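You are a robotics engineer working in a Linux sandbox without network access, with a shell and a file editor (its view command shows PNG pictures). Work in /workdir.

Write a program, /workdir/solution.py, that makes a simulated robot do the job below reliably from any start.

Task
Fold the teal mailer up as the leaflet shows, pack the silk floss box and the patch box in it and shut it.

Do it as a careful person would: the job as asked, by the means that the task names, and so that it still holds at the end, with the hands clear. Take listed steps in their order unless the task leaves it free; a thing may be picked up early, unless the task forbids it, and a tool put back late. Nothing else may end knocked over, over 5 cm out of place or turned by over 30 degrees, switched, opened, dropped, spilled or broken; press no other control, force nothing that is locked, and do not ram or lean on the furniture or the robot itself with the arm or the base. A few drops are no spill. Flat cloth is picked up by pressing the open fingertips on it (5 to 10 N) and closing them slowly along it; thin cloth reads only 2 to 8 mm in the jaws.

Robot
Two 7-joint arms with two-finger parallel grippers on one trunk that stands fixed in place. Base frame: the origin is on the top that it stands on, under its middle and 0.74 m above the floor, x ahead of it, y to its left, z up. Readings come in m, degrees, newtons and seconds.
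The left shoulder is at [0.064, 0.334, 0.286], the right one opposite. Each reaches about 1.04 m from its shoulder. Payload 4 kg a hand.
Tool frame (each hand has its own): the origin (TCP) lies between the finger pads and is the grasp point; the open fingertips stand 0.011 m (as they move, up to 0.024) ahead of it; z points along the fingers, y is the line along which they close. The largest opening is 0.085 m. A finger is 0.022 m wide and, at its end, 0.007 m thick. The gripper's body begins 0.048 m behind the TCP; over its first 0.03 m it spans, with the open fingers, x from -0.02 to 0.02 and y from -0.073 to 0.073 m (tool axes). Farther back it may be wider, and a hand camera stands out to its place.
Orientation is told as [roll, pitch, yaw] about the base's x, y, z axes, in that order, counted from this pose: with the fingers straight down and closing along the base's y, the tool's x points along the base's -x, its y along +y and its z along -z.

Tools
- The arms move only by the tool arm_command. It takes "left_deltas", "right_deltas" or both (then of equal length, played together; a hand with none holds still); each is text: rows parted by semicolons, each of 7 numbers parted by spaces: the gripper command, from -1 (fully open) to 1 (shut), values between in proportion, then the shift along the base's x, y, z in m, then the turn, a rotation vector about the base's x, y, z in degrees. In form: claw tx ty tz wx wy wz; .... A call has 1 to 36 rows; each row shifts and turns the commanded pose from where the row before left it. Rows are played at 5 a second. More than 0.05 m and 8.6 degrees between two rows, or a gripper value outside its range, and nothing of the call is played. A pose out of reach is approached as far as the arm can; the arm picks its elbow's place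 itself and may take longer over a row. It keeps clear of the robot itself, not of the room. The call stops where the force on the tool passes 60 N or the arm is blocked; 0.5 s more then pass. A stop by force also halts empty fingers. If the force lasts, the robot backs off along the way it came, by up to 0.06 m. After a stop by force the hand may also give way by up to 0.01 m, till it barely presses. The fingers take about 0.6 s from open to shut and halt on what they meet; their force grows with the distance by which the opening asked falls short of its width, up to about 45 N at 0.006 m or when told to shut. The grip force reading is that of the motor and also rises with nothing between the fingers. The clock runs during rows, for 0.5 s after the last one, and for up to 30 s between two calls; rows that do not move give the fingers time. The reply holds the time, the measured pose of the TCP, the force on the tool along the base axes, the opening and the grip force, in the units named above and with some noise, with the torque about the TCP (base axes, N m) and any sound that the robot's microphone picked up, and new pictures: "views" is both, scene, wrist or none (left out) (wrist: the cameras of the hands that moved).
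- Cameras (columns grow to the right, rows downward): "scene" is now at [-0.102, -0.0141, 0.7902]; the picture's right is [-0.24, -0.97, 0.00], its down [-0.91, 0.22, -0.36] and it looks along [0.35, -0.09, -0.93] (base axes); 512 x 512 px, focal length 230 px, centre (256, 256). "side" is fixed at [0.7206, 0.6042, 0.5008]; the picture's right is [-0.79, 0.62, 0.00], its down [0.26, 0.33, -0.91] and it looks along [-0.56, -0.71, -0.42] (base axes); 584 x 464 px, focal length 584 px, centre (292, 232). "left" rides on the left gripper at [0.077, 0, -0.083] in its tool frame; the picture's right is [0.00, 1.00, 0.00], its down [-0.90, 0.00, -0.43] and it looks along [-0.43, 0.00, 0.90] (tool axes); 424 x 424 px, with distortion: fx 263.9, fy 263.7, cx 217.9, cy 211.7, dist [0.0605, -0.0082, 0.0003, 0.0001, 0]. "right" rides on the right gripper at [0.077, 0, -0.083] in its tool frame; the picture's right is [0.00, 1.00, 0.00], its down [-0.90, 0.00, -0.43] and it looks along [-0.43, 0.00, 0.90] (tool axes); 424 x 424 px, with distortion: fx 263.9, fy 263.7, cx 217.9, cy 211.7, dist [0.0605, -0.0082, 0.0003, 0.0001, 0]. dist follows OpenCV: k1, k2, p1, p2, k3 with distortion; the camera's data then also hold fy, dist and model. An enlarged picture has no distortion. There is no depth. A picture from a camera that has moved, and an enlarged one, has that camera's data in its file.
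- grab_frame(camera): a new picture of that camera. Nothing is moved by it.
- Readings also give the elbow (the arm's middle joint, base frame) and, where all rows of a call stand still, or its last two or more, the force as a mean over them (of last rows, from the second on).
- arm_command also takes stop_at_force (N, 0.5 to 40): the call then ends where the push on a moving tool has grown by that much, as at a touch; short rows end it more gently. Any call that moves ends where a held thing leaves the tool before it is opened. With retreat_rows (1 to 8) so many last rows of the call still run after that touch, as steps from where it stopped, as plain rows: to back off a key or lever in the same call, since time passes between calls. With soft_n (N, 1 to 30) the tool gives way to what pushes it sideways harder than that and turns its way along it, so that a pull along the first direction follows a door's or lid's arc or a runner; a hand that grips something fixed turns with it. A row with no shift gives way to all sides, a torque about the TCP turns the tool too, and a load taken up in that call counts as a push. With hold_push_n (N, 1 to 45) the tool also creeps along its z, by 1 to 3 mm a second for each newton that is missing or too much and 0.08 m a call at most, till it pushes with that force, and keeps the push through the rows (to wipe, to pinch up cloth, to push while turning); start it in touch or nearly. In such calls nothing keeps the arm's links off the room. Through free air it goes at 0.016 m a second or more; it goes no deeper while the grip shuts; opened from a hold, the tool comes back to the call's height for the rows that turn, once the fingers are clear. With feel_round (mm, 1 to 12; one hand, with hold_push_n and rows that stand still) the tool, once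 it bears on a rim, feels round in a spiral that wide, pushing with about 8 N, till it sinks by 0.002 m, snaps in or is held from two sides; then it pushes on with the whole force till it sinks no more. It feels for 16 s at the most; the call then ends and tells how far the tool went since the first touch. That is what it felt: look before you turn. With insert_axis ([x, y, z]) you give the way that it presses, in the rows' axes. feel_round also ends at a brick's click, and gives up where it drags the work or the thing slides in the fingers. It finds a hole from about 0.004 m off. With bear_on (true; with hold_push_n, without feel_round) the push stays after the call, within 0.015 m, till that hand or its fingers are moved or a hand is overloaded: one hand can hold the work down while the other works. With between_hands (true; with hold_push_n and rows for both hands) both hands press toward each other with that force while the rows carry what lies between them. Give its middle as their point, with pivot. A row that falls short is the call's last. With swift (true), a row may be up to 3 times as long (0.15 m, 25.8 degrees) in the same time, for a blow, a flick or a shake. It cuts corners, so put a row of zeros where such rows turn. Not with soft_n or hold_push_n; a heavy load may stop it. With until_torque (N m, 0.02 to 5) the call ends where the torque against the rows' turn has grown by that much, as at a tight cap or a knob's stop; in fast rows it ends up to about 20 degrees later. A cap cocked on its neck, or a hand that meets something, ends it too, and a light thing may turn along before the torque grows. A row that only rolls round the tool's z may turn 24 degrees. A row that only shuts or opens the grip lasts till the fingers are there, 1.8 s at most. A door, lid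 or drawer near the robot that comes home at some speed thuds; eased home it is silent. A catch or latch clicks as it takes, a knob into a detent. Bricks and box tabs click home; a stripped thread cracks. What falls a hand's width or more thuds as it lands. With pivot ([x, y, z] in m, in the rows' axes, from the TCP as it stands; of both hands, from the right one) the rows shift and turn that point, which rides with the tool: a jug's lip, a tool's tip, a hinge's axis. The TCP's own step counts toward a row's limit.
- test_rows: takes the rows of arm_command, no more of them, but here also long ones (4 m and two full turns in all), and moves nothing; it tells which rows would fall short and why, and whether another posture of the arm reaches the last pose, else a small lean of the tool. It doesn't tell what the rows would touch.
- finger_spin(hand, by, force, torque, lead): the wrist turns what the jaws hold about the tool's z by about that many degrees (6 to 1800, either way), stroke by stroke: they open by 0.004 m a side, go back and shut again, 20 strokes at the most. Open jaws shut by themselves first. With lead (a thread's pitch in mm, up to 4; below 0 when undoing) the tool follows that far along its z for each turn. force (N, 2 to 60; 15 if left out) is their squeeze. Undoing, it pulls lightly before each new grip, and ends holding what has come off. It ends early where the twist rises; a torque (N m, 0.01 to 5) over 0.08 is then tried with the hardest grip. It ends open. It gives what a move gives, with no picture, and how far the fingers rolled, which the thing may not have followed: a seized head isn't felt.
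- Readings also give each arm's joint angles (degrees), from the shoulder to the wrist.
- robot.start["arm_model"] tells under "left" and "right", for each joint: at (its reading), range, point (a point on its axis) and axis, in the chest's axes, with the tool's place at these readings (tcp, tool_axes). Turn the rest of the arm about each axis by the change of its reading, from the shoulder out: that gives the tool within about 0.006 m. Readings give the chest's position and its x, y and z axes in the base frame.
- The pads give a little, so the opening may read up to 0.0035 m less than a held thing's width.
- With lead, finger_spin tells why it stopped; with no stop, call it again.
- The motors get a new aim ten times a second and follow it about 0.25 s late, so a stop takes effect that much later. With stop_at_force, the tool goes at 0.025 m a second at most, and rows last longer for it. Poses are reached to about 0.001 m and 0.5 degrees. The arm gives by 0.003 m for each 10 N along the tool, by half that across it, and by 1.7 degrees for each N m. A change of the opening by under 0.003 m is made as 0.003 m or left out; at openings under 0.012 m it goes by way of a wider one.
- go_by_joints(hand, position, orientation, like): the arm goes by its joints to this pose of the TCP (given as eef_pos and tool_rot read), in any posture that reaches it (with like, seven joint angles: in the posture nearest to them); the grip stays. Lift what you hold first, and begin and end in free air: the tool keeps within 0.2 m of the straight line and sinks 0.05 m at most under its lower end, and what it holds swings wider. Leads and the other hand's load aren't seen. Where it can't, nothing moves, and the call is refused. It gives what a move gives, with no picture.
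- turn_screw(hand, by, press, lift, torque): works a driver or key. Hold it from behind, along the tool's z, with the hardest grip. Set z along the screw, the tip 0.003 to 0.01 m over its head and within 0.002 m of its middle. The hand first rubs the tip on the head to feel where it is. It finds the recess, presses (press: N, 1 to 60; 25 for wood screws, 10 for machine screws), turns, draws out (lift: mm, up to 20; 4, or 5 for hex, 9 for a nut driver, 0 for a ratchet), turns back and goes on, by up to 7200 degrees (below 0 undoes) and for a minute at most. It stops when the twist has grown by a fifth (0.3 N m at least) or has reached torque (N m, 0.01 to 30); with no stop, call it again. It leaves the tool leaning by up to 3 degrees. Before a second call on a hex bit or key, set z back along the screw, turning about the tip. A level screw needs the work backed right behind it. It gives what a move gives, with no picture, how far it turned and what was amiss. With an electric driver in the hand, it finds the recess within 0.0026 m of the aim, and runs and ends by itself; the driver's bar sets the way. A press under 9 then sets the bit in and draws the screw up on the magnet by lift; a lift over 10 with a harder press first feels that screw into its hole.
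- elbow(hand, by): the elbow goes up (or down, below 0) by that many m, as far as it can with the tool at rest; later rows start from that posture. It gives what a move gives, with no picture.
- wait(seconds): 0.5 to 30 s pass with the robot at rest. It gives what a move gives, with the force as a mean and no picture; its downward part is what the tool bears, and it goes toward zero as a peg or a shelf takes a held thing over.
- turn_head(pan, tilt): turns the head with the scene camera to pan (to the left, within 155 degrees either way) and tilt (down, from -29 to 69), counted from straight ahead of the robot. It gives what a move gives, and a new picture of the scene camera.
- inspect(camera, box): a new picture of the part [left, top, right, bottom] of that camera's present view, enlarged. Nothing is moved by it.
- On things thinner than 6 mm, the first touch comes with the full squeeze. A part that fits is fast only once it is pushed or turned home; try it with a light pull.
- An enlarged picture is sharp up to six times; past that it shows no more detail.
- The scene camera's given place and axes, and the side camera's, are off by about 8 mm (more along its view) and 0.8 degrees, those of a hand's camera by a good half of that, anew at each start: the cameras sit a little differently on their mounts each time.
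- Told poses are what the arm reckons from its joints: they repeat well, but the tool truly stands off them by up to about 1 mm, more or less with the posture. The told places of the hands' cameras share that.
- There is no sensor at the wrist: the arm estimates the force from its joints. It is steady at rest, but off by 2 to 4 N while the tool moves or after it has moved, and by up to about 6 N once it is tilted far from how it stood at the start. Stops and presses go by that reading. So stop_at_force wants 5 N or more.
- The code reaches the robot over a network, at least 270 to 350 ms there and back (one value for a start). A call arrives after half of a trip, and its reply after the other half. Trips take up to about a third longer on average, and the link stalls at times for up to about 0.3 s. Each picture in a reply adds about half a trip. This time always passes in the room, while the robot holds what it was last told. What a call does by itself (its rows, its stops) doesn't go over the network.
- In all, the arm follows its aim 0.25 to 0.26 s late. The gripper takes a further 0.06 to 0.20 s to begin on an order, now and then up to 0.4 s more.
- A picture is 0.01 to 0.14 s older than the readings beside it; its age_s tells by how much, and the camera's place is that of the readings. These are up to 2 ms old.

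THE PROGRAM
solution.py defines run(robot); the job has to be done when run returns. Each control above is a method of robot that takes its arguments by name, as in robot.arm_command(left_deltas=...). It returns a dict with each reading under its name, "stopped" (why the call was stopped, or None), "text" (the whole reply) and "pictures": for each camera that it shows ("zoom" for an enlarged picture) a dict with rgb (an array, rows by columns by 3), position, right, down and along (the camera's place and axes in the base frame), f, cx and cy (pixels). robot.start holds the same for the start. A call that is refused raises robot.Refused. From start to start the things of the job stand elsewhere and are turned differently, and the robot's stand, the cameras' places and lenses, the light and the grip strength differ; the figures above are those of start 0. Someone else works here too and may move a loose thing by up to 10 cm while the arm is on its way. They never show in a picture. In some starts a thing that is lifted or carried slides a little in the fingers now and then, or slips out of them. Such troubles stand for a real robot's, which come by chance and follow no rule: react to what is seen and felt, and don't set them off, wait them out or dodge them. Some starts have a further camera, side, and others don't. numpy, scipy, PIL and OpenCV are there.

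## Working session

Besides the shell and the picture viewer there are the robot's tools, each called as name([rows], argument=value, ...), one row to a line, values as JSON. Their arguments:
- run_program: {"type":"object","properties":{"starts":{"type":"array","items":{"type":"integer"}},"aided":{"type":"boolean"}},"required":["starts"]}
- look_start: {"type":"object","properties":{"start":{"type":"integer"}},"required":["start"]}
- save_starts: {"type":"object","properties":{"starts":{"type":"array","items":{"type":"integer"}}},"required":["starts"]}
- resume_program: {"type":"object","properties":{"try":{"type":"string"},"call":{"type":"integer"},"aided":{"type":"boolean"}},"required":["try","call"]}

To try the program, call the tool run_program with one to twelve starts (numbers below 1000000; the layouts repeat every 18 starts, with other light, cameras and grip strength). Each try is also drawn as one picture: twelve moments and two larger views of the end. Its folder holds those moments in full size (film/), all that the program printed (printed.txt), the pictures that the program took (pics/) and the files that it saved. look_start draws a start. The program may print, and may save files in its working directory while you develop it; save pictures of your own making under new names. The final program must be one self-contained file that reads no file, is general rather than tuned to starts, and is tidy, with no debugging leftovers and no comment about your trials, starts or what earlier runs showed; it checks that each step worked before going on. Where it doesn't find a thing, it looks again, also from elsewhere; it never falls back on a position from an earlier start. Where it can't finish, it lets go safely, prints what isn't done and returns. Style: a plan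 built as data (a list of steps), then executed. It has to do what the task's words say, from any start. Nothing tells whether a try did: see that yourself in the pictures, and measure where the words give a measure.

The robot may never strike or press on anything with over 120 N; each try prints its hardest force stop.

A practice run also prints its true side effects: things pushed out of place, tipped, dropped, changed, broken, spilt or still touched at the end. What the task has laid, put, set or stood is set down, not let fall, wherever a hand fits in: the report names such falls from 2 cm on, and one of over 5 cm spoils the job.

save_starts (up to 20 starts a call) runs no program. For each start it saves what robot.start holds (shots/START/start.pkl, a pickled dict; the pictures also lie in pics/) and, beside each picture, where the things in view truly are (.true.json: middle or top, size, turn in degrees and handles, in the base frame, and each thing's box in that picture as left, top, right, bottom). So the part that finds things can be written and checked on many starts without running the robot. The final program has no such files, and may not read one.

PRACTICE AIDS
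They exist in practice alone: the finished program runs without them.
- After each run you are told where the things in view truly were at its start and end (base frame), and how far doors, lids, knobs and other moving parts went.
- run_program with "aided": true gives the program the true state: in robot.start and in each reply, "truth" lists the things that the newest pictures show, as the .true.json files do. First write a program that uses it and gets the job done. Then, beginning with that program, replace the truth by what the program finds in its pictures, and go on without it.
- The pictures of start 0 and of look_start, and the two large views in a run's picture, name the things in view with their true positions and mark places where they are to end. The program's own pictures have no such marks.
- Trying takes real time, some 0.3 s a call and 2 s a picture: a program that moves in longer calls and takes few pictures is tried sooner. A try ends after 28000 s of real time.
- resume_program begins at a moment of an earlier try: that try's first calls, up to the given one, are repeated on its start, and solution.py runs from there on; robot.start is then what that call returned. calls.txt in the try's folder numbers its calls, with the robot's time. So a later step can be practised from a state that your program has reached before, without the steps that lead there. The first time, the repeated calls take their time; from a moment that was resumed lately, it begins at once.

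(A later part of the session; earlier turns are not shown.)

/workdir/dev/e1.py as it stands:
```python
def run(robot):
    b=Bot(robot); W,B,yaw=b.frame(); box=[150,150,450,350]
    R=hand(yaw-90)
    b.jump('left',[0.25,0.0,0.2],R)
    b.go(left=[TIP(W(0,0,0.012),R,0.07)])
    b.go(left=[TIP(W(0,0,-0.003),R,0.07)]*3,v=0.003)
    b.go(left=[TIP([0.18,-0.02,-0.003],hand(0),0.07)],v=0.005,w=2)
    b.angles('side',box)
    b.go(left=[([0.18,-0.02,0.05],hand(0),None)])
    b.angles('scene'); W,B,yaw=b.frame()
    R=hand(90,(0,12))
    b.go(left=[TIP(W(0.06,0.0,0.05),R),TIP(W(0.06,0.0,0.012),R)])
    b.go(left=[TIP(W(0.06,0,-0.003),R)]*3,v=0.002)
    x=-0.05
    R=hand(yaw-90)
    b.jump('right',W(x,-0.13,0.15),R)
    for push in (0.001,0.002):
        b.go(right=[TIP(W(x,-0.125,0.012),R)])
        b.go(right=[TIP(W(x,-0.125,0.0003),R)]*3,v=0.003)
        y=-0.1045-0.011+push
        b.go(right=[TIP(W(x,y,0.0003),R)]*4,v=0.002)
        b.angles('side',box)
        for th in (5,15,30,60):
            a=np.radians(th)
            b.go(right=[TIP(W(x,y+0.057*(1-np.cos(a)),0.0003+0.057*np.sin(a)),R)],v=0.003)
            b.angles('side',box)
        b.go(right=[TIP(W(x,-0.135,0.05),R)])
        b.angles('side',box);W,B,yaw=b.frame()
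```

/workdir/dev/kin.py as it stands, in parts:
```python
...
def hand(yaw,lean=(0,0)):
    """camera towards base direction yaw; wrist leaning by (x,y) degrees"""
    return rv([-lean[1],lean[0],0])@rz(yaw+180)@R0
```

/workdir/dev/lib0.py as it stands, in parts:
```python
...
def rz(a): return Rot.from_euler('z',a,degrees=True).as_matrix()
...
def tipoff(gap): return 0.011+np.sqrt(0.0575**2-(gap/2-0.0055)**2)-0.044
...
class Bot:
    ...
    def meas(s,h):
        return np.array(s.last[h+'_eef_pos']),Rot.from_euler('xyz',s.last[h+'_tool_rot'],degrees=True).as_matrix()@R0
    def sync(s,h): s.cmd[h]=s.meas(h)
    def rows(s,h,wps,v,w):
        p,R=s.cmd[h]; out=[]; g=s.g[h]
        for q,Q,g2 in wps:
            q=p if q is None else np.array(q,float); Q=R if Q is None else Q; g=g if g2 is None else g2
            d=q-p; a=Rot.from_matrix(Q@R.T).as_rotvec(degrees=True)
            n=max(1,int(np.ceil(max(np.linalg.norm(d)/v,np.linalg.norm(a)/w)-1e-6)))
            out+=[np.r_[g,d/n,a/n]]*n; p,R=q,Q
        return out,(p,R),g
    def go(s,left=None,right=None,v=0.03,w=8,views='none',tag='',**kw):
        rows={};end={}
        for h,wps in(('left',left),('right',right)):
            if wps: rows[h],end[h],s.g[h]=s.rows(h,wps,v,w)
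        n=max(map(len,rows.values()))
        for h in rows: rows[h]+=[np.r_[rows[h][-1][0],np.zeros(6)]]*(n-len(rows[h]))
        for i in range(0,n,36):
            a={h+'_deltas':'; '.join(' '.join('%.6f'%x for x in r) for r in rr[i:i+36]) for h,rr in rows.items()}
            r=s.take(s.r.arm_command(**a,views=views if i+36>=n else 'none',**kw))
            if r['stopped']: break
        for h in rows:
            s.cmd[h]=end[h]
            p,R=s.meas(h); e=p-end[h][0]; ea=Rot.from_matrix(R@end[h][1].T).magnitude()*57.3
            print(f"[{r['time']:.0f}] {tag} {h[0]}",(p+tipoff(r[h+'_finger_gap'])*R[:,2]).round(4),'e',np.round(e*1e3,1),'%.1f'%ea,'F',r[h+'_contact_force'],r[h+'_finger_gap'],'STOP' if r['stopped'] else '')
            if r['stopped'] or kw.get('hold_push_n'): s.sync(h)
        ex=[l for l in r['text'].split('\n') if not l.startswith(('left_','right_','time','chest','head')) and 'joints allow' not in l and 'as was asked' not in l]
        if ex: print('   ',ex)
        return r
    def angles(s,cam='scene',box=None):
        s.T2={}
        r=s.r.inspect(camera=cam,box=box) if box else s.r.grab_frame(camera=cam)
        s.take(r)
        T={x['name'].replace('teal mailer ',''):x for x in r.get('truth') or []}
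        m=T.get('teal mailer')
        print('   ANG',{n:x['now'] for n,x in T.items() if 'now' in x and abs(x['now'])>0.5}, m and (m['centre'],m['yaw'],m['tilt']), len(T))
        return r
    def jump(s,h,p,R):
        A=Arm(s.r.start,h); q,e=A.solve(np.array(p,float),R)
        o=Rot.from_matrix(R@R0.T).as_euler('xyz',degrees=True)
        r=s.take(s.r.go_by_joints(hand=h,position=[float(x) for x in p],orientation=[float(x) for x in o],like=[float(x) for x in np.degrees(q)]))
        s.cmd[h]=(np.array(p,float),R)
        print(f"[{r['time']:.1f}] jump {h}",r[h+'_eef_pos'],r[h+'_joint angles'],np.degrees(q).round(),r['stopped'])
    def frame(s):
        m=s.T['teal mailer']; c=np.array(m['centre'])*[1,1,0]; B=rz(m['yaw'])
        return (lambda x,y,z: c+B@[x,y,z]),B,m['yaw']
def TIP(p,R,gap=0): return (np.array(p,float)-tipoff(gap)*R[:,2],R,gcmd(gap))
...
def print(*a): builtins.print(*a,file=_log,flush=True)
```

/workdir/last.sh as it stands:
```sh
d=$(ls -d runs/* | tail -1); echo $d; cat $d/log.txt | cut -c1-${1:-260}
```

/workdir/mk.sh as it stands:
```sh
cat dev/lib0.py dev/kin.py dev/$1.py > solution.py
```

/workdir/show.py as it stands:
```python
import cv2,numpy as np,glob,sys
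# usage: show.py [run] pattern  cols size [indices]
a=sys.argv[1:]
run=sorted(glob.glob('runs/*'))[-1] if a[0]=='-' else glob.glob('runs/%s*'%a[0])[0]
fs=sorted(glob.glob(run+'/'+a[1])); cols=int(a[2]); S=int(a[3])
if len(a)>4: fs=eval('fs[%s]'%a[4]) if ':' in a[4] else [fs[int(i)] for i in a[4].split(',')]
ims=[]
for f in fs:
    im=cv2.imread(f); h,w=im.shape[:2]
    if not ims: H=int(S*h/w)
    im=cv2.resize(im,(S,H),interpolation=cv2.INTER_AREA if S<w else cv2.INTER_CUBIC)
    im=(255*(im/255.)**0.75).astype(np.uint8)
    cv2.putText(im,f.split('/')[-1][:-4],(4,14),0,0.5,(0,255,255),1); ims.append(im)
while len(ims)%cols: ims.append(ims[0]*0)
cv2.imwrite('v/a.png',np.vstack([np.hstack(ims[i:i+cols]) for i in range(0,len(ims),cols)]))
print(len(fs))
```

run_program(starts=[4], aided=true)

```text
start 4: the program ran to its end; ended at 70 s after 38 calls; force stops 0; side effects: gift mailer is still touched; picture: runs/006_start4/film.png
truly, at the start (base frame, m): teal mailer middle [0.166, -0.089, 0.002], turned 97.0 degrees; silk floss box middle [0.177, -0.412, 0.008], turned -105.0 degrees; teal mailer inside top [0.162, -0.09, 0.003], turned 97.0 degrees; patch box middle [0.168, 0.343, 0.008], turned -126.0 degrees; teal mailer right front ear middle [0.227, 0.02, 0.002], turned to -0.0 degrees (shut 90.0, open 0.0); teal mailer front wall middle [0.241, -0.08, 0.002], turned to 0.0 degrees (shut 90.0, open 0.0)
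truly, at the end (base frame, m): teal mailer middle [0.175, -0.057, 0.002], turned 96.0 degrees; silk floss box middle [0.177, -0.412, 0.008], turned -105.0 degrees; teal mailer inside top [0.171, -0.057, 0.003], turned 96.0 degrees; patch box middle [0.168, 0.343, 0.008], turned -126.0 degrees; teal mailer right outer wall middle [0.162, 0.055, 0.002], turned to 0.1 degrees (shut 90.0, open 0.0); teal mailer right wall top middle [0.159, 0.086, 0.002], turned to 0.0 degrees (shut 90.0, open 0.0); teal mailer right front ear middle [0.237, 0.052, 0.002], turned to 0.2 degrees (shut 90.0, open 0.0); teal mailer right back ear middle [0.089, 0.035, 0.002], turned to 0.2 degrees (shut 90.0, open 0.0); teal mailer front wall middle [0.25, -0.048, 0.002], turned to 0.5 degrees (shut 90.0, open 0.0); teal mailer back wall middle [0.099, -0.065, 0.002], turned to 0.0 degrees (shut 90.0, open 0.0); teal mailer left front ear middle [0.26, -0.148, 0.002], turned to 0.0 degrees (shut 90.0, open 0.0); teal mailer right inner wall middle [0.155, 0.117, 0.002], turned to -0.0 degrees (shut 90.0, open 0.0); teal mailer right lid wing middle [0.015, 0.018, 0.002], turned to 0.1 degrees (shut 90.0, open 0.0); teal mailer left outer wall middle [0.187, -0.168, 0.002], turned to 0.1 degrees (shut 90.0, open 0.0); teal mailer lid middle [0.025, -0.074, 0.002], turned to -0.0 degrees (shut 90.0, open 0.0); teal mailer left wall top middle [0.191, -0.2, 0.002], turned to -0.0 degrees (shut 90.0, open 0.0)
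truly, parts that move: teal mailer right front ear turns from 90 (shut) to 0 (open) degrees: -0 at the start, -0 to 0.2 on the way, 0.2 at the end; teal mailer front wall turns from 90 (shut) to 0 (open) degrees: 0 at the start, 0 to 4.8 on the way, 0.5 at the end; teal mailer right outer wall turns from 90 (shut) to 0 (open) degrees: -0 at the start, -0 to 0.1 on the way, 0.1 at the end; teal mailer right wall top turns from 90 (shut) to 0 (open) degrees: -0 at the start, -0 to -0 on the way, 0 at the end; teal mailer right inner wall turns from 90 (shut) to 0 (open) degrees: -0 at the start, -0 to -0 on the way, -0 at the end; teal mailer right back ear turns from 90 (shut) to 0 (open) degrees: 0 at the start, 0 to 0.2 on the way, 0.2 at the end; teal mailer left front ear turns from 90 (shut) to 0 (open) degrees: -0 at the start, -0 to -0 on the way, 0 at the end; teal mailer back wall turns from 90 (shut) to 0 (open) degrees: -0 at the start, -0 to -0 on the way, 0 at the end
```

```bash
cd /workdir; sh last.sh
```

```text
runs/006_start4
[11.4] jump left [0.25, 0.0001, 0.2003] [60.6, 16.9, 0.8, 107.8, -0.1, 55.4, -66.8] [ 60.  17.   1. 108.  -0.  55. -67.] None
[14]  l [ 0.1657 -0.089   0.0115] e [-0.4  0.  -0.7] 0.2 F [-0.3, -0.7, 0.1] 0.0704 
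[16]  l [ 0.1662 -0.0888  0.0023] e [0.2 0.1 4.8] 0.2 F [0.5, 2.0, 13.5] 0.0715 
[20]  l [ 0.1795 -0.0244  0.0023] e [-0.6 -4.1  4.8] 1.1 F [-3.1, -3.8, 9.8] 0.0715 
   ANG {} ([0.175, -0.057, 0.002], 97.0, 0) 16
[22]  l [ 0.1791 -0.0198  0.0328] e [-1.   0.3 -1. ] 0.3 F [0.4, -1.1, -0.6] 0.0704 STOP
    ['stopped in row 2 (left hand): the held thing left the tool; the commanded pose is now the measured one']
   ANG {} ([0.175, -0.056, 0.002], 97.0, 0) 16
[26]  l [0.1684 0.0041 0.0124] e [0.7 0.5 0.4] 0.2 F [0.6, -0.1, 0.3] 0.0 
[28]  l [0.1685 0.0037 0.0043] e [0.8 0.2 7.3] 0.2 F [-2.2, 0.3, 18.5] 0.0 
[34.6] jump right [0.3103, -0.0902, 0.1495] [44.4, 17.9, 1.3, 118.4, -0.8, 43.7, -35.6] [ 44.  18.   1. 118.  -0.  44. -36.] None
[36]  r [ 0.3052 -0.0899  0.0122] e [0.1 0.5 0.2] 0.2 F [-1.1, 0.4, -0.7] 0.0 
[38]  r [ 0.3054 -0.091   0.0006] e [ 0.2 -0.6  0.3] 0.1 F [-0.8, 0.6, 0.1] 0.0 
[41]  r [ 0.2952 -0.0921  0.0007] e [ 0.5 -0.4  0.4] 0.1 F [0.0, 0.1, -0.3] 0.0 
   ANG {} ([0.175, -0.056, 0.002], 97.0, 0) 16
[42]  r [ 0.2952 -0.0914  0.006 ] e [0.7 0.3 0.7] 0.1 F [-0.5, 0.7, -0.8] 0.0 
   ANG {'front wall': 0.8} ([0.175, -0.056, 0.002], 97.0, 0) 16
[45]  r [ 0.2938 -0.0922  0.0154] e [ 1.  -0.3  0.3] 0.1 F [-1.9, 2.0, -1.6] 0.0 
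   ANG {'front wall': 0.8} ([0.175, -0.056, 0.002], 97.0, 0) 16
[47]  r [ 0.2881 -0.0932  0.0288] e [ 0.9 -0.6 -0. ] 0.1 F [-0.6, -0.4, -0.9] 0.0 
   ANG {'front wall': 0.8} ([0.175, -0.056, 0.002], 97.0, 0) 16
[50]  r [ 0.2664 -0.0954  0.05  ] e [-0.1 -0.3  0.3] 0.1 F [-1.2, 0.7, -0.8] 0.0 
   ANG {'front wall': 0.8} ([0.175, -0.056, 0.002], 97.0, 0) 16
[52]  r [ 0.3154 -0.0899  0.0499] e [ 0.4 -0.7 -0.1] 0.3 F [-1.8, 1.2, -1.3] 0.0 
   ANG {'front wall': 0.8} ([0.175, -0.056, 0.002], 97.0, 0) 16
[53]  r [ 0.3051 -0.0907  0.0121] e [-0.1 -0.3  0.1] 0.2 F [-0.7, 1.8, 0.0] 0.0 
[55]  r [ 0.3052 -0.0908  0.0008] e [ 0.  -0.4  0.5] 0.1 F [-1.9, 0.0, 0.9] 0.0 
[58]  r [ 0.2951 -0.0916  0.0003] e [ 1.4  0.2 -0. ] 0.1 F [-0.2, 0.5, 0.1] 0.0 
   ANG {'front wall': 0.8} ([0.175, -0.056, 0.002], 97.0, 0) 16
[60]  r [ 0.2948 -0.0919  0.0049] e [ 1.3 -0.1 -0.4] 0.1 F [2.3, 0.6, -1.5] 0.0 
   ANG {'front wall': 4.8} ([0.175, -0.057, 0.002], 97.0, 0) 16
[62]  r [ 0.292  -0.0925  0.015 ] e [ 0.2 -0.5 -0.1] 0.1 F [-1.6, 0.4, -1.1] 0.0 
   ANG {} ([0.175, -0.057, 0.002], 96.0, 0) 16
[64]  r [ 0.287 -0.093  0.029] e [ 0.8 -0.3  0.2] 0.1 F [1.1, -0.5, -1.5] 0.0 
   ANG {} ([0.175, -0.057, 0.002], 96.0, 0) 16
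[67]  r [ 0.2661 -0.0959  0.0502] e [ 0.6 -0.6  0.5] 0.1 F [-1.3, -1.8, -0.6] 0.0 
   ANG {} ([0.175, -0.057, 0.002], 96.0, 0) 16
[69]  r [ 0.3153 -0.0902  0.05  ] e [ 0.3 -1.  -0. ] 0.3 F [-0.5, 0.1, -2.1] 0.0 
   ANG {} ([0.175, -0.057, 0.002], 96.0, 0) 16
```

```bash
cd /workdir; python3 - <<'E'
s=open('dev/e1.py').read()
s=s[:s.index("    for push in")]+'''
    def arc(t0,t1,y,n=8): return [TIP(W(x,y+0.057*(1-np.cos(a)),0.0003+0.057*np.sin(a)),R) for a in np.radians(np.linspace(t0,t1,n+1)[1:])]
    for push,top in ((0.004,45),(0.004,60),(0.006,60)):
        b.go(right=[TIP(W(x,-0.125,0.012),R)])
        b.go(right=[TIP(W(x,-0.125,0.0003),R)]*3,v=0.003)
        y=-0.1045-0.011+push
        b.go(right=[TIP(W(x,y,0.0003),R)]*4,v=0.002)
        b.go(right=arc(0,20,y),v=0.003)
        b.angles('side',box)
        b.go(right=arc(20,top,y),v=0.003)
        b.angles('side',box)
        b.go(right=[TIP(W(x,-0.135,0.03),R)],v=0.005)
        b.angles('side',box);W,B,yaw=b.frame()
        if b.T['front wall']['now']>10: break
    for yy in (-0.075,-0.06,-0.05,-0.04,-0.03):
        b.go(right=[TIP(W(x,-0.135,0.008),R),TIP(W(x,-0.11,0.008),R),TIP(W(x,-0.09,0.03),R),TIP(W(x,yy,0.045),R)],v=0.005)
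        b.angles('side',box)
        b.go(right=[TIP(W(x,-0.135,0.03),R)],v=0.01)
        b.angles('side',box)
    robot.wait(seconds=20)
    b.angles('side',box)
'''
open('dev/e1.py','w').write(s)
E
sh mk.sh e1
```

```text
(no output)
```

run_program(starts=[4], aided=true)

```text
start 4: the program ran to its end; ended at 153 s after 59 calls; force stops 0; side effects: gift mailer is still touched; picture: runs/007_start4/film.png
truly, at the start (base frame, m): teal mailer middle [0.166, -0.089, 0.002], turned 97.0 degrees; silk floss box middle [0.177, -0.412, 0.008], turned -105.0 degrees; teal mailer inside top [0.162, -0.09, 0.003], turned 97.0 degrees; patch box middle [0.168, 0.343, 0.008], turned -126.0 degrees; teal mailer right front ear middle [0.227, 0.02, 0.002], turned to -0.0 degrees (shut 90.0, open 0.0); teal mailer front wall middle [0.241, -0.08, 0.002], turned to 0.0 degrees (shut 90.0, open 0.0)
truly, at the end (base frame, m): teal mailer middle [0.171, -0.056, 0.002], turned 94.0 degrees; silk floss box middle [0.177, -0.412, 0.008], turned -105.0 degrees; teal mailer inside top [0.167, -0.056, 0.003], turned 94.0 degrees; patch box middle [0.168, 0.343, 0.008], turned -126.0 degrees; teal mailer right outer wall middle [0.163, 0.056, 0.002], turned to 0.1 degrees (shut 90.0, open 0.0); teal mailer right wall top middle [0.161, 0.088, 0.002], turned to -0.0 degrees (shut 90.0, open 0.0); teal mailer right front ear middle [0.238, 0.049, 0.002], turned to 0.2 degrees (shut 90.0, open 0.0); teal mailer right back ear middle [0.09, 0.039, 0.002], turned to 0.2 degrees (shut 90.0, open 0.0); teal mailer front wall middle [0.246, -0.051, 0.002], turned to 0.1 degrees (shut 90.0, open 0.0); teal mailer left front ear middle [0.252, -0.151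, 0.002], turned to 0.0 degrees (shut 90.0, open 0.0); teal mailer back wall middle [0.095, -0.061, 0.002], turned to 0.0 degrees (shut 90.0, open 0.0); teal mailer right inner wall middle [0.159, 0.119, 0.002], turned to -0.0 degrees (shut 90.0, open 0.0); teal mailer right lid wing middle [0.014, 0.026, 0.002], turned to 0.1 degrees (shut 90.0, open 0.0); teal mailer left outer wall middle [0.178, -0.168, 0.002], turned to 0.1 degrees (shut 90.0, open 0.0); teal mailer lid middle [0.021, -0.066, 0.002], turned to -0.0 degrees (shut 90.0, open 0.0); teal mailer left wall top middle [0.18, -0.199, 0.002], turned to -0.0 degrees (shut 90.0, open 0.0)
truly, parts that move: teal mailer right front ear turns from 90 (shut) to 0 (open) degrees: -0 at the start, -0 to 0.2 on the way, 0.2 at the end; teal mailer front wall turns from 90 (shut) to 0 (open) degrees: 0 at the start, 0 to 1.1 on the way, 0.1 at the end; teal mailer right outer wall turns from 90 (shut) to 0 (open) degrees: -0 at the start, -0 to 0.1 on the way, 0.1 at the end; teal mailer right wall top turns from 90 (shut) to 0 (open) degrees: -0 at the start, -0 to -0 on the way, -0 at the end; teal mailer right inner wall turns from 90 (shut) to 0 (open) degrees: -0 at the start, -0 to -0 on the way, -0 at the end; teal mailer right back ear turns from 90 (shut) to 0 (open) degrees: 0 at the start, 0 to 0.2 on the way, 0.2 at the end; teal mailer left front ear turns from 90 (shut) to 0 (open) degrees: -0 at the start, -0 to -0 on the way, 0 at the end; teal mailer back wall turns from 90 (shut) to 0 (open) degrees: -0 at the start, -0 to -0 on the way, 0 at the end
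```

```bash
cd /workdir; sh last.sh | tail -n +13
```

```text
[36]  r [ 0.3054 -0.0895  0.012 ] e [ 0.1 -0.  -0. ] 0.3 F [-1.2, 2.1, 0.7] 0.0 
[38]  r [ 0.3055 -0.0895  0.0004] e [ 0.2 -0.1  0.1] 0.3 F [-0.5, 1.0, -0.1] 0.0 
[41]  r [ 0.2948 -0.0911  0.001 ] e [ 2.9 -0.1  0.7] 0.3 F [4.1, -2.1, -0.6] 0.0 
[43]  r [ 0.2881 -0.091   0.0198] e [-0.3  0.5 -0. ] 0.1 F [-2.0, 1.2, 0.5] 0.0 
   ANG {} ([0.174, -0.055, 0.002], 96.0, 0) 16
[48]  r [ 0.2752 -0.0933  0.0406] e [ 0.  -0.2 -0. ] 0.1 F [-1.7, -0.4, -0.8] 0.0 
   ANG {} ([0.174, -0.055, 0.002], 96.0, 0) 16
[51]  r [ 0.3145 -0.0887  0.0302] e [-0.6 -0.5  0.2] 0.1 F [-1.2, 0.2, -1.7] 0.0 
   ANG {} ([0.174, -0.055, 0.002], 96.0, 0) 16
[52]  r [ 0.3035 -0.0915  0.0127] e [-0.   0.2  0.7] 0.1 F [-0.6, 0.4, 0.1] 0.0 
[54]  r [ 0.3031 -0.092   0.0009] e [-0.4 -0.3  0.6] 0.1 F [-1.2, 2.1, -0.5] 0.0 
[57]  r [ 0.2936 -0.0935  0.0009] e [ 3.3 -0.4  0.6] 0.4 F [5.6, -2.4, -1.1] 0.0 
[60]  r [ 0.2862 -0.0935  0.0197] e [-0.5 -0.1 -0.1] 0.1 F [-2.0, 1.8, -1.7] 0.0 
   ANG {} ([0.173, -0.056, 0.002], 95.0, 0) 16
[64]  r [ 0.2614 -0.0961  0.0497] e [-0.4 -0.   0. ] 0.1 F [1.0, -0.9, -3.0] 0.0 
   ANG {} ([0.173, -0.056, 0.002], 95.0, 0) 16
[68]  r [ 0.3127 -0.0902  0.0305] e [-0.8  0.4  0.5] 0.1 F [-2.7, -0.7, -0.4] 0.0 
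   ANG {} ([0.173, -0.056, 0.002], 95.0, 0) 16
[69]  r [ 0.3017 -0.0942  0.013 ] e [-0.2  0.7  1. ] 0.1 F [0.4, -0.5, -1.4] 0.0 
[71]  r [ 0.3015 -0.0949  0.0011] e [-0.4  0.   0.8] 0.1 F [0.5, -0.4, -0.4] 0.0 
[74]  r [ 0.2903 -0.0972  0.0015] e [ 3.7 -0.9  1.2] 0.4 F [6.5, -3.1, 0.3] 0.0 
[76]  r [ 0.2832 -0.0968  0.0207] e [ 0.2 -0.2  0.9] 0.1 F [-2.0, -0.7, -2.8] 0.0 
   ANG {} ([0.17, -0.056, 0.002], 94.0, 0) 16
[81]  r [ 0.2583 -0.0989  0.0501] e [ 0.3 -0.1  0.4] 0.1 F [-0.3, 0.2, -0.9] 0.0 
   ANG {} ([0.17, -0.056, 0.002], 94.0, 0) 16
[85]  r [ 0.312  -0.0938  0.0307] e [0.3 0.2 0.7] 0.2 F [-1.3, -1.4, -1.0] 0.0 
   ANG {} ([0.17, -0.056, 0.002], 94.0, 0) 16
[90]  r [ 0.2487 -0.1007  0.0462] e [ 0.4 -0.1  1.2] 0.1 F [0.0, -0.2, -1.4] 0.0 
   ANG {} ([0.17, -0.056, 0.002], 94.0, 0) 16
[93]  r [ 0.309  -0.0963  0.0319] e [0.9 0.2 1.9] 0.2 F [0.6, 0.9, -2.1] 0.0 
   ANG {} ([0.171, -0.056, 0.002], 94.0, 0) 16
[99]  r [ 0.234  -0.1004  0.0469] e [0.7 1.3 1.9] 0.1 F [0.1, 0.0, 0.2] 0.0 
   ANG {} ([0.171, -0.056, 0.002], 94.0, 0) 16
[102]  r [ 0.3095 -0.0956  0.0318] e [1.4 0.9 1.8] 0.2 F [-2.5, 1.7, -0.6] 0.0 
   ANG {} ([0.171, -0.056, 0.002], 94.0, 0) 16
[108]  r [ 0.2249 -0.1007  0.0464] e [1.5 1.7 1.4] 0.1 F [-0.8, -1.4, 0.1] 0.0 
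   ANG {} ([0.171, -0.056, 0.002], 94.0, 0) 16
[111]  r [ 0.3094 -0.0944  0.0314] e [1.3 2.1 1.4] 0.2 F [-0.8, -1.2, -0.5] 0.0 
   ANG {} ([0.171, -0.056, 0.002], 94.0, 0) 16
[118]  r [ 0.2154 -0.1009  0.0469] e [2.  2.2 1.9] 0.1 F [0.2, 1.3, -2.3] 0.0 
   ANG {} ([0.171, -0.056, 0.002], 94.0, 0) 16
[121]  r [ 0.3099 -0.0933  0.0323] e [1.8 3.2 2.3] 0.2 F [-1.0, 0.3, -0.2] 0.0 
   ANG {} ([0.171, -0.056, 0.002], 94.0, 0) 16
[128]  r [ 0.2052 -0.0995  0.0478] e [1.8 4.3 2.8] 0.1 F [-0.4, 0.6, -1.4] 0.0 
   ANG {} ([0.171, -0.056, 0.002], 94.0, 0) 16
[131]  r [ 0.3103 -0.092   0.0326] e [2.2 4.5 2.6] 0.2 F [0.3, -0.4, -2.0] 0.0 
   ANG {} ([0.171, -0.056, 0.002], 94.0, 0) 16
   ANG {} ([0.171, -0.056, 0.002], 94.0, 0) 16
```

```bash
cd /workdir; python3 - <<'E'
s=open('dev/lib0.py').read()
s=s.replace("""        for i in range(0,n,36):""","""        for h in rows:
            a=np.array(rows[h]); c=np.round(np.cumsum(a[:,1:4],0),4); a[:,1:4]=np.diff(np.vstack([np.zeros(3),c]),axis=0); rows[h]=list(a)
            end[h]=(s.cmd[h][0]+c[-1],end[h][1])
        for i in range(0,n,36):""")
s=s.replace("tag='',**kw","tag='',q=False,**kw").replace("""            print(f"[{r['time']:.0f}] {tag}""","""            if not q: print(f"[{r['time']:.0f}] {tag}""")
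open('dev/lib0.py','w').write(s)
E
cat > dev/e2.py <<'E'
def run(robot):
    b=Bot(robot)
    b.go(left=[([0.45,0.35,0.35],None,None)],q=1)
    b.jump('right',[0.25,0.17,0.2],hand(0))
    for name,yaw,gap in (('side closed',0,0),('back closed',-90,0),('back open',-90,0.06)):
      for lean in (0,5,10,20,30,45,60):
        R=hand(yaw,(lean,0)); 
        off=np.array([-np.cos(np.radians(lean)),0,np.sin(np.radians(lean))])*gap/2
        P=np.array([0.25,0.17,0])+off
        b.go(right=[TIP(P+[0,0,0.025],R,gap)]*2,q=1)
        b.go(right=[TIP(P+[0,0,-0.005],R,gap)],v=0.003,stop_at_force=7,q=1)
        b.go(right=[(b.cmd['right'][0]-[0,0,0.0015],None,None)]*3,q=1)
        p,Q=b.meas('right'); g=b.last['right_finger_gap']
        tip=p+tipoff(g)*Q[:,2]; lo=min((tip+s*g/2*Q[:,1])[2] for s in(-1,1))
        print(name,lean,'tcp z %.4f'%p[2],'inner tip corner z %.4f'%lo,g,b.last['right_contact_force'])
        if lean in(0,45): b.angles('side',[330,250,450,370])
        b.go(right=[TIP(P+[0,0,0.025],R,gap)],q=1)
E
sh mk.sh e2
```

```text
(no output)
```

run_program(starts=[4], aided=true)

```text
start 4: the program ran to its end; ended at 157 s after 92 calls; force stops 0; side effects: none; picture: runs/008_start4/film.png
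truly, at the start (base frame, m): teal mailer middle [0.166, -0.089, 0.002], turned 97.0 degrees; silk floss box middle [0.177, -0.412, 0.008], turned -105.0 degrees; teal mailer inside top [0.162, -0.09, 0.003], turned 97.0 degrees; patch box middle [0.168, 0.343, 0.008], turned -126.0 degrees; teal mailer right front ear middle [0.227, 0.02, 0.002], turned to -0.0 degrees (shut 90.0, open 0.0); teal mailer front wall middle [0.241, -0.08, 0.002], turned to 0.0 degrees (shut 90.0, open 0.0)
truly, at the end (base frame, m): teal mailer middle [0.166, -0.089, 0.002], turned 97.0 degrees; silk floss box middle [0.177, -0.412, 0.008], turned -105.0 degrees; teal mailer inside top [0.162, -0.09, 0.003], turned 97.0 degrees; patch box middle [0.168, 0.343, 0.008], turned -126.0 degrees; teal mailer right inner wall middle [0.144, 0.084, 0.002], turned to -0.0 degrees (shut 90.0, open 0.0); teal mailer right front ear middle [0.227, 0.02, 0.002], turned to -0.0 degrees (shut 90.0, open 0.0); teal mailer right wall top middle [0.148, 0.054, 0.002], turned to -0.0 degrees (shut 90.0, open 0.0); teal mailer right outer wall middle [0.152, 0.022, 0.002], turned to -0.0 degrees (shut 90.0, open 0.0); teal mailer right back ear middle [0.08, 0.001, 0.002], turned to 0.0 degrees (shut 90.0, open 0.0); teal mailer front wall middle [0.241, -0.08, 0.002], turned to 0.0 degrees (shut 90.0, open 0.0); teal mailer right lid wing middle [0.005, -0.016, 0.002], turned to 0.0 degrees (shut 90.0, open 0.0); teal mailer back wall middle [0.09, -0.099, 0.002], turned to -0.0 degrees (shut 90.0, open 0.0); teal mailer left front ear middle [0.252, -0.179, 0.002], turned to -0.0 degrees (shut 90.0, open 0.0); teal mailer lid middle [0.017, -0.108, 0.002], turned to -0.0 degrees (shut 90.0, open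 0.0); teal mailer left outer wall middle [0.18, -0.2, 0.002], turned to -0.0 degrees (shut 90.0, open 0.0); teal mailer left back ear middle [0.105, -0.198, 0.002], turned to 0.0 degrees (shut 90.0, open 0.0)
truly, parts that move: teal mailer right front ear turns from 90 (shut) to 0 (open) degrees: -0 at the start, -0 to -0 on the way, -0 at the end; teal mailer front wall turns from 90 (shut) to 0 (open) degrees: 0 at the start, 0 to 0 on the way, 0 at the end; teal mailer right inner wall turns from 90 (shut) to 0 (open) degrees: -0 at the start, -0 to -0 on the way, -0 at the end; teal mailer right wall top turns from 90 (shut) to 0 (open) degrees: -0 at the start, -0 to -0 on the way, -0 at the end; teal mailer right outer wall turns from 90 (shut) to 0 (open) degrees: -0 at the start, -0 to -0 on the way, -0 at the end; teal mailer right back ear turns from 90 (shut) to 0 (open) degrees: 0 at the start, 0 to 0 on the way, 0 at the end; teal mailer back wall turns from 90 (shut) to 0 (open) degrees: -0 at the start, -0 to -0 on the way, -0 at the end; teal mailer left front ear turns from 90 (shut) to 0 (open) degrees: -0 at the start, -0 to -0 on the way, -0 at the end
```

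```bash
cd /workdir; sh last.sh | grep -v ANG; python3 show.py - 'pics/*zoom.png' 3 400
```

```text
runs/008_start4
[7.9] jump right [0.2502, 0.1697, 0.1998] [69.2, 35.4, 0.3, 76.9, -0.1, 67.7, -68.9] [ 69.  35.   0.  77.  -0.  68. -69.] None
side closed 0 tcp z 0.0238 inner tip corner z -0.0004 0.0 [-0.4, -1.6, 1.6]
side closed 5 tcp z 0.0248 inner tip corner z 0.0007 0.0 [-3.7, -1.8, 1.4]
side closed 10 tcp z 0.0252 inner tip corner z 0.0013 0.0 [-2.8, -0.2, 1.0]
side closed 20 tcp z 0.0260 inner tip corner z 0.0032 0.0 [-1.7, -0.7, 0.6]
side closed 30 tcp z 0.0259 inner tip corner z 0.0049 0.0 [0.0, 0.5, 1.4]
side closed 45 tcp z 0.0243 inner tip corner z 0.0071 0.0 [0.2, -0.7, 1.7]
side closed 60 tcp z 0.0211 inner tip corner z 0.0091 0.0 [0.3, 0.1, 0.3]
back closed 0 tcp z 0.0240 inner tip corner z -0.0002 0.0 [-0.8, 0.1, 1.0]
back closed 5 tcp z 0.0239 inner tip corner z -0.0002 0.0 [-1.8, 0.6, 0.3]
back closed 10 tcp z 0.0241 inner tip corner z 0.0002 0.0 [0.3, -0.2, 0.6]
back closed 20 tcp z 0.0239 inner tip corner z 0.0011 0.0 [1.1, 0.2, 2.8]
back closed 30 tcp z 0.0228 inner tip corner z 0.0018 0.0 [-0.3, 0.8, 1.6]
back closed 45 tcp z 0.0199 inner tip corner z 0.0029 0.0 [0.3, -0.4, 0.1]
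back closed 60 tcp z 0.0183 inner tip corner z 0.0060 0.0 [-0.1, -0.6, 0.9]
back open 0 tcp z 0.0187 inner tip corner z -0.0003 0.0605 [-0.8, -0.8, 3.2]
back open 5 tcp z 0.0216 inner tip corner z 0.0002 0.0605 [0.7, -2.5, 3.9]
back open 10 tcp z 0.0236 inner tip corner z -0.0002 0.0607 [-1.8, -0.5, 2.8]
back open 20 tcp z 0.0258 inner tip corner z -0.0020 0.0616 [3.7, -0.9, 5.8]
back open 30 tcp z 0.0269 inner tip corner z -0.0045 0.0616 [3.3, 1.7, 3.7]
back open 45 tcp z 0.0366 inner tip corner z 0.0018 0.0607 [0.6, -1.0, 1.5]
back open 60 tcp z 0.0400 inner tip corner z 0.0044 0.0605 [1.7, -0.8, 2.5]
6
```

View /workdir/v/a.png

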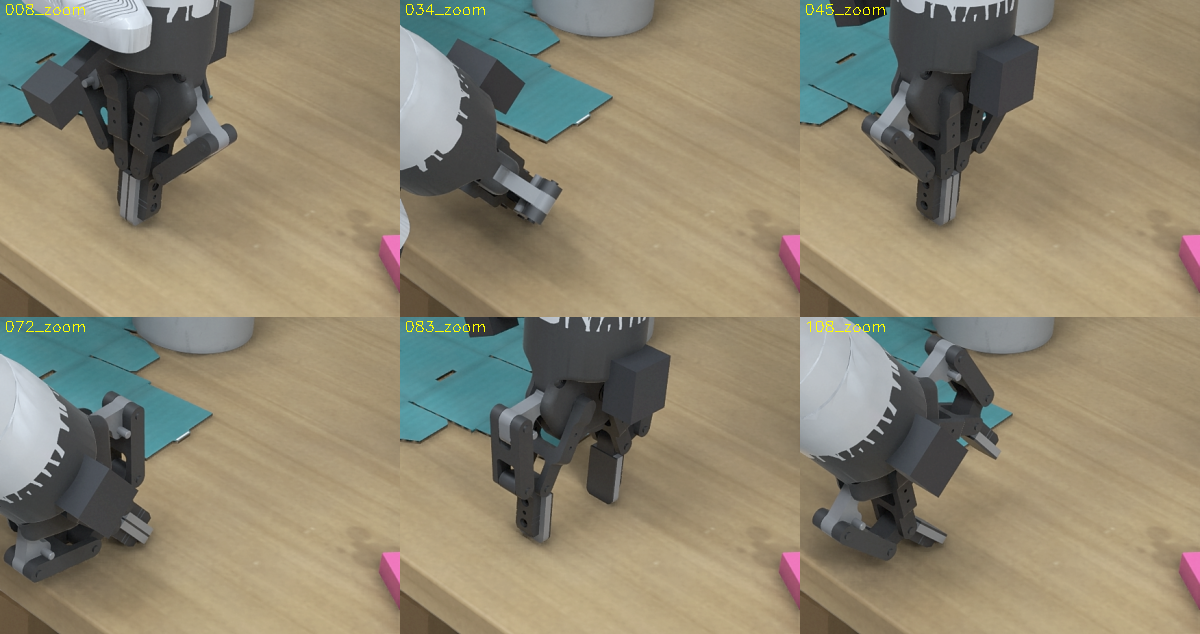

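```bash
cd /workdir; cat > dev/e1.py <<'E'
def run(robot):
    b=Bot(robot); W,B,yaw=b.frame(); box=[200,220,300,320]
    b.go(left=[(None,None,1)]*3,right=[(None,None,1)]*3,q=1)
    R=hand(90,(0,8))
    b.jump('left',[0.2,0.0,0.2],R)
    b.go(left=[TIP(W(0.04,0.02,0.05),R),TIP(W(0.04,0.02,0.012),R)],q=1)
    b.go(left=[TIP(W(0.04,0.02,-0.004),R)]*3,v=0.002)
    x=0.025
    b.jump('right',W(x,-0.15,0.15),hand(yaw-90,(10,0)))
    for name,cy,lean,gap,push in (('side',-90,3,0,0.002),('side',-90,3,0,0.0035),('inner',-180,10,0.04,0.002),('inner',-180,25,0.04,0.002)):
        print(name,lean,push)
        R=rz(yaw-90)@hand(cy+90,(lean,0)); s,c=np.sin(np.radians(lean)),np.cos(np.radians(lean))
        if name=='side': off=np.array([0,-0.011*c,-0.011*s]); z0=0.022*s-0.0003
        else: off=np.array([0,gap/2*c,gap/2*s]); z0=0.005*s-0.0003
        def T(y,z): return TIP(W(x,y,z)+B@off,R,gap)
        b.go(right=[T(-0.115,0.02)],q=1)
        b.go(right=[T(-0.115,z0)]*3,v=0.004)
        y=-0.1045+push
        b.go(right=[T(y,z0)]*4,v=0.002)
        for h in (0.0015,0.003,0.006,0.012,0.02):
            b.go(right=[T(y+0.057-np.sqrt(0.057**2-h*h),z0+h)],v=0.003)
            b.angles('side',box)
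        b.go(right=[T(-0.12,0.02)],q=1)
        b.angles('side',[150,150,450,350]);W,B,yaw=b.frame()
E
sh mk.sh e1
```

```text
(no output)
```

run_program(starts=[4], aided=true)

```text
start 4: the program ran to its end; ended at 95 s after 65 calls; force stops 0; side effects: gift mailer is still touched; picture: runs/009_start4/film.png
truly, at the start (base frame, m): teal mailer middle [0.166, -0.089, 0.002], turned 97.0 degrees; silk floss box middle [0.177, -0.412, 0.008], turned -105.0 degrees; teal mailer inside top [0.162, -0.09, 0.003], turned 97.0 degrees; patch box middle [0.168, 0.343, 0.008], turned -126.0 degrees; teal mailer right front ear middle [0.227, 0.02, 0.002], turned to -0.0 degrees (shut 90.0, open 0.0); teal mailer front wall middle [0.241, -0.08, 0.002], turned to 0.0 degrees (shut 90.0, open 0.0)
truly, at the end (base frame, m): teal mailer middle [0.165, -0.09, 0.002], turned 97.0 degrees; silk floss box middle [0.177, -0.412, 0.008], turned -105.0 degrees; teal mailer inside top [0.162, -0.091, 0.003], turned 97.0 degrees; patch box middle [0.168, 0.343, 0.008], turned -126.0 degrees; teal mailer front wall middle [0.241, -0.081, 0.002], turned to 0.0 degrees (shut 90.0, open 0.0); teal mailer back wall middle [0.09, -0.1, 0.002], turned to 0.0 degrees (shut 90.0, open 0.0); teal mailer right outer wall middle [0.152, 0.021, 0.002], turned to 0.1 degrees (shut 90.0, open 0.0); teal mailer right back ear middle [0.079, 0.0, 0.002], turned to 0.1 degrees (shut 90.0, open 0.0); teal mailer right front ear middle [0.227, 0.019, 0.002], turned to 0.0 degrees (shut 90.0, open 0.0); teal mailer right wall top middle [0.148, 0.053, 0.002], turned to -0.0 degrees (shut 90.0, open 0.0); teal mailer right inner wall middle [0.144, 0.083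, 0.002], turned to -0.0 degrees (shut 90.0, open 0.0); teal mailer left front ear middle [0.252, -0.181, 0.002], turned to -0.0 degrees (shut 90.0, open 0.0); teal mailer lid middle [0.016, -0.109, 0.002], turned to -0.0 degrees (shut 90.0, open 0.0); teal mailer right lid wing middle [0.005, -0.017, 0.002], turned to 0.0 degrees (shut 90.0, open 0.0); teal mailer left back ear middle [0.104, -0.199, 0.002], turned to 0.0 degrees (shut 90.0, open 0.0); teal mailer left outer wall middle [0.179, -0.201, 0.002], turned to 0.0 degrees (shut 90.0, open 0.0)
truly, parts that move: teal mailer right front ear turns from 90 (shut) to 0 (open) degrees: -0 at the start, -0 to -0 on the way, 0 at the end; teal mailer front wall turns from 90 (shut) to 0 (open) degrees: 0 at the start, 0 to 10.9 on the way, 0 at the end; teal mailer right outer wall turns from 90 (shut) to 0 (open) degrees: -0 at the start, -0 to 0.1 on the way, 0.1 at the end; teal mailer right wall top turns from 90 (shut) to 0 (open) degrees: -0 at the start, -0 to -0 on the way, -0 at the end; teal mailer right inner wall turns from 90 (shut) to 0 (open) degrees: -0 at the start, -0 to -0 on the way, -0 at the end; teal mailer right back ear turns from 90 (shut) to 0 (open) degrees: 0 at the start, 0 to 0.1 on the way, 0.1 at the end; teal mailer back wall turns from 90 (shut) to 0 (open) degrees: -0 at the start, -0 to -0 on the way, 0 at the end; teal mailer left front ear turns from 90 (shut) to 0 (open) degrees: -0 at the start, -0 to -0 on the way, -0 at the end
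```

```bash
cd /workdir; sh last.sh 140
```

```text
runs/009_start4
[17.8] jump left [0.2002, -0.0003, 0.2] [64.8, 9.9, 1.0, 118.2, -4.9, 45.0, -150.3] [  63.   10.   -1.  118.   -5.   45. -151.] None
[23]  l [ 0.1413 -0.0522  0.0035] e [ 0.  -0.4  7.5] 0.2 F [-0.4, 3.2, 19.8] 0.0 
[29.3] jump right [0.3113, -0.0455, 0.1505] [41.3, 25.7, -2.2, 106.2, -6.9, 55.4, -32.1] [ 41.  26.  -3. 106.  -7.  56. -32.] None
side 3 0.002
[33]  r [ 0.2881 -0.0488  0.0002] e [ 0.2  0.1 -0.1] 0.3 F [-0.5, -0.1, -1.9] 0.0 
[36]  r [ 0.2773 -0.0508  0.0003] e [ 1.7 -0.4  0. ] 0.3 F [3.2, -2.2, -1.1] 0.0 
[37]  r [ 0.2772 -0.051   0.0019] e [ 1.6 -0.6  0.1] 0.2 F [4.8, -1.0, -1.7] 0.0 
   ANG {'front wall': 1.5} ([0.166, -0.089, 0.002], 97.0, 0) 16
[38]  r [ 0.2771 -0.0508  0.0031] e [ 1.6 -0.4 -0.2] 0.2 F [4.4, -0.3, -2.1] 0.0 
   ANG {'front wall': 2.9} ([0.166, -0.089, 0.002], 97.0, 0) 16
[40]  r [ 0.2768 -0.0507  0.0061] e [ 1.5 -0.3 -0.2] 0.2 F [2.4, -1.8, -1.0] 0.0 
   ANG {'front wall': 5.5} ([0.166, -0.089, 0.002], 97.0, 0) 16
[42]  r [ 0.2739 -0.0508  0.0121] e [-0.3 -0.2 -0.2] 0.2 F [-0.7, 0.6, -1.4] 0.0 
   ANG {} ([0.166, -0.089, 0.002], 97.0, 0) 16
[44]  r [ 0.2716 -0.0505  0.02  ] e [-0.3  0.3 -0.3] 0.2 F [-3.1, 0.7, -0.9] 0.0 
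   ANG {} ([0.166, -0.089, 0.002], 97.0, 0) 16
   ANG {} ([0.166, -0.089, 0.002], 97.0, 0) 16
side 3 0.0035
[49]  r [ 0.2881 -0.049   0.0007] e [ 0.2 -0.1  0.4] 0.3 F [0.0, 0.4, -1.8] 0.0 
[52]  r [ 0.2771 -0.0502  0.0006] e [3.  0.4 0.3] 0.3 F [5.9, 0.1, -0.4] 0.0 
[53]  r [ 0.2771 -0.0503  0.0019] e [2.9 0.3 0.1] 0.4 F [7.1, -0.5, -0.7] 0.0 
   ANG {'front wall': 1.5} ([0.166, -0.089, 0.002], 97.0, 0) 16
[54]  r [ 0.2768 -0.0502  0.0032] e [ 2.7  0.4 -0.1] 0.4 F [6.2, -0.2, -2.7] 0.0 
   ANG {'front wall': 2.6} ([0.166, -0.09, 0.002], 97.0, 0) 16
[56]  r [ 0.2767 -0.0503  0.0063] e [2.8 0.2 0. ] 0.4 F [5.5, 0.3, -3.2] 0.0 
   ANG {'front wall': 6.0} ([0.166, -0.09, 0.002], 97.0, 0) 16
[57]  r [ 0.2756 -0.0503  0.0121] e [ 2.6  0.3 -0.2] 0.4 F [4.1, -0.4, -2.8] 0.0 
   ANG {'front wall': 10.9} ([0.166, -0.09, 0.002], 97.0, 0) 16
[59]  r [ 0.2708 -0.0514  0.0205] e [ 0.4 -0.4  0.2] 0.2 F [-2.0, 1.7, -2.4] 0.0 
   ANG {} ([0.166, -0.09, 0.002], 97.0, 0) 16
   ANG {} ([0.166, -0.09, 0.002], 97.0, 0) 16
inner 10 0.002
[67]  r [ 0.2574 -0.0532  0.0039] e [-0.2  0.3 -0.1] 0.2 F [-1.6, -0.3, -1.3] 0.04 
[69]  r [ 0.2479 -0.0546  0.0043] e [2.9 0.4 0.3] 0.5 F [4.2, 0.3, -1.7] 0.0396 
[70]  r [ 0.2478 -0.0549  0.0051] e [ 2.8  0.1 -0.4] 0.4 F [5.0, 0.1, -3.8] 0.0396 
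   ANG {} ([0.166, -0.09, 0.002], 97.0, 0) 16
[72]  r [ 0.2477 -0.055   0.0058] e [ 2.7  0.  -1.2] 0.3 F [6.0, 0.1, -4.1] 0.0396 
   ANG {} ([0.166, -0.09, 0.002], 97.0, 0) 16
[74]  r [ 0.2473 -0.0548  0.01  ] e [2.5 0.2 0. ] 0.3 F [4.4, -0.4, -4.9] 0.0396 
   ANG {} ([0.166, -0.09, 0.002], 97.0, 0) 16
[75]  r [ 0.2463 -0.0552  0.0153] e [ 2.5  0.  -0.6] 0.4 F [4.3, 1.2, -5.0] 0.0391 
   ANG {} ([0.166, -0.09, 0.002], 97.0, 0) 16
[77]  r [ 0.2445 -0.0553  0.0233] e [ 3.   0.2 -0.6] 0.3 F [6.8, 0.7, -4.4] 0.0391 
   ANG {} ([0.165, -0.09, 0.002], 97.0, 0) 16
   ANG {} ([0.165, -0.09, 0.002], 97.0, 0) 16
inner 25 0.002
[83]  r [ 0.2581 -0.0541  0.0106] e [-0.  -0.7  0.3] 0.0 F [-1.1, 1.2, 0.1] 0.04 
[85]  r [ 0.2464 -0.055   0.0106] e [ 0.7 -0.1  0.3] 0.1 F [1.4, 0.2, -1.8] 0.04 
[86]  r [ 0.2449 -0.0551  0.012 ] e [-0.7 -0.2  0.2] 0.0 F [-0.1, -1.1, 0.5] 0.04 
   ANG {} ([0.165, -0.09, 0.002], 97.0, 0) 16
[88]  r [ 0.2456 -0.055   0.0132] e [-0.  -0.1 -0.1] 0.1 F [-0.4, -1.0, -1.3] 0.04 
   ANG {} ([0.165, -0.09, 0.002], 97.0, 0) 16
[89]  r [ 0.2451 -0.055   0.0167] e [-0.2  0.   0.4] 0.1 F [-0.2, 0.6, -1.8] 0.04 
   ANG {} ([0.165, -0.09, 0.002], 97.0, 0) 16
[91]  r [ 0.2449 -0.0553  0.0229] e [ 0.5 -0.2  0.6] 0.1 F [-1.4, 1.2, -2.3] 0.04 
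   ANG {} ([0.165, -0.09, 0.002], 97.0, 0) 16
[93]  r [ 0.242  -0.0552  0.0303] e [-0.1  0.2  0. ] 0.1 F [0.1, 1.2, -3.5] 0.04 
   ANG {} ([0.165, -0.09, 0.002], 97.0, 0) 16
   ANG {} ([0.165, -0.09, 0.002], 97.0, 0) 16
```

```bash
cd /workdir; cat > dev/e1.py <<'E'
def run(robot):
    b=Bot(robot); W,B,yaw=b.frame(); box=[180,200,340,330]
    b.go(left=[(None,None,1)]*3,right=[(None,None,1)]*3,q=1)
    R=hand(90,(-6,10))
    b.jump('left',[0.2,0.0,0.2],R)
    b.go(left=[TIP(W(0.05,0.03,0.05),R),TIP(W(0.05,0.03,0.012),R)],q=1)
    b.go(left=[TIP(W(0.05,0.03,-0.004),R)]*3,v=0.002)
    x=0.025
    b.jump('right',W(x,-0.15,0.15),hand(yaw-90,(10,0)))
    for lean,push,follow,n in ((0,0.002,0,10),(0,0.002,1,10),(2,0.002,1,10),(2,0.002,1,25),(2,0.0035,1,10),(-3,0.002,0,10),(2,0.001,1,10),(2,0.002,0,5)):
        def T(y,z,l):
            R=rz(yaw-90)@hand(0,(l,0)); s,c=np.sin(np.radians(l)),np.cos(np.radians(l))
            return TIP(W(x,y,z)+B@np.array([0,-0.011*c,-0.011*s]),R,0)
        z0=max(0,0.022*np.sin(np.radians(lean)))-0.0006
        b.go(right=[T(-0.115,0.02,lean)]*2,q=1); b.sync('right')
        b.go(right=[T(-0.115,z0,lean)]*3,v=0.004,q=1)
        y=-0.1045+0.002
        b.go(right=[T(y,z0,lean)]*4,v=0.002)
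        e=B.T@(b.meas('right')[0]-b.cmd['right'][0]); y=y+e[1]+push
        b.go(right=[T(y,z0,lean)]*2+[T(y+0.057*(1-np.cos(a)),z0+0.057*np.sin(a),lean+follow*np.degrees(a)) for a in np.radians(np.linspace(0,30,n+1)[1:])],v=0.02)
        print('lean,push,follow,n',lean,push,follow,n)
        b.angles('side',box)
        b.go(right=[T(-0.125,0.025,lean)],q=1)
        b.angles('side',[150,150,450,350]);W,B,yaw=b.frame()
E
sh mk.sh e1
```

```text
(no output)
```

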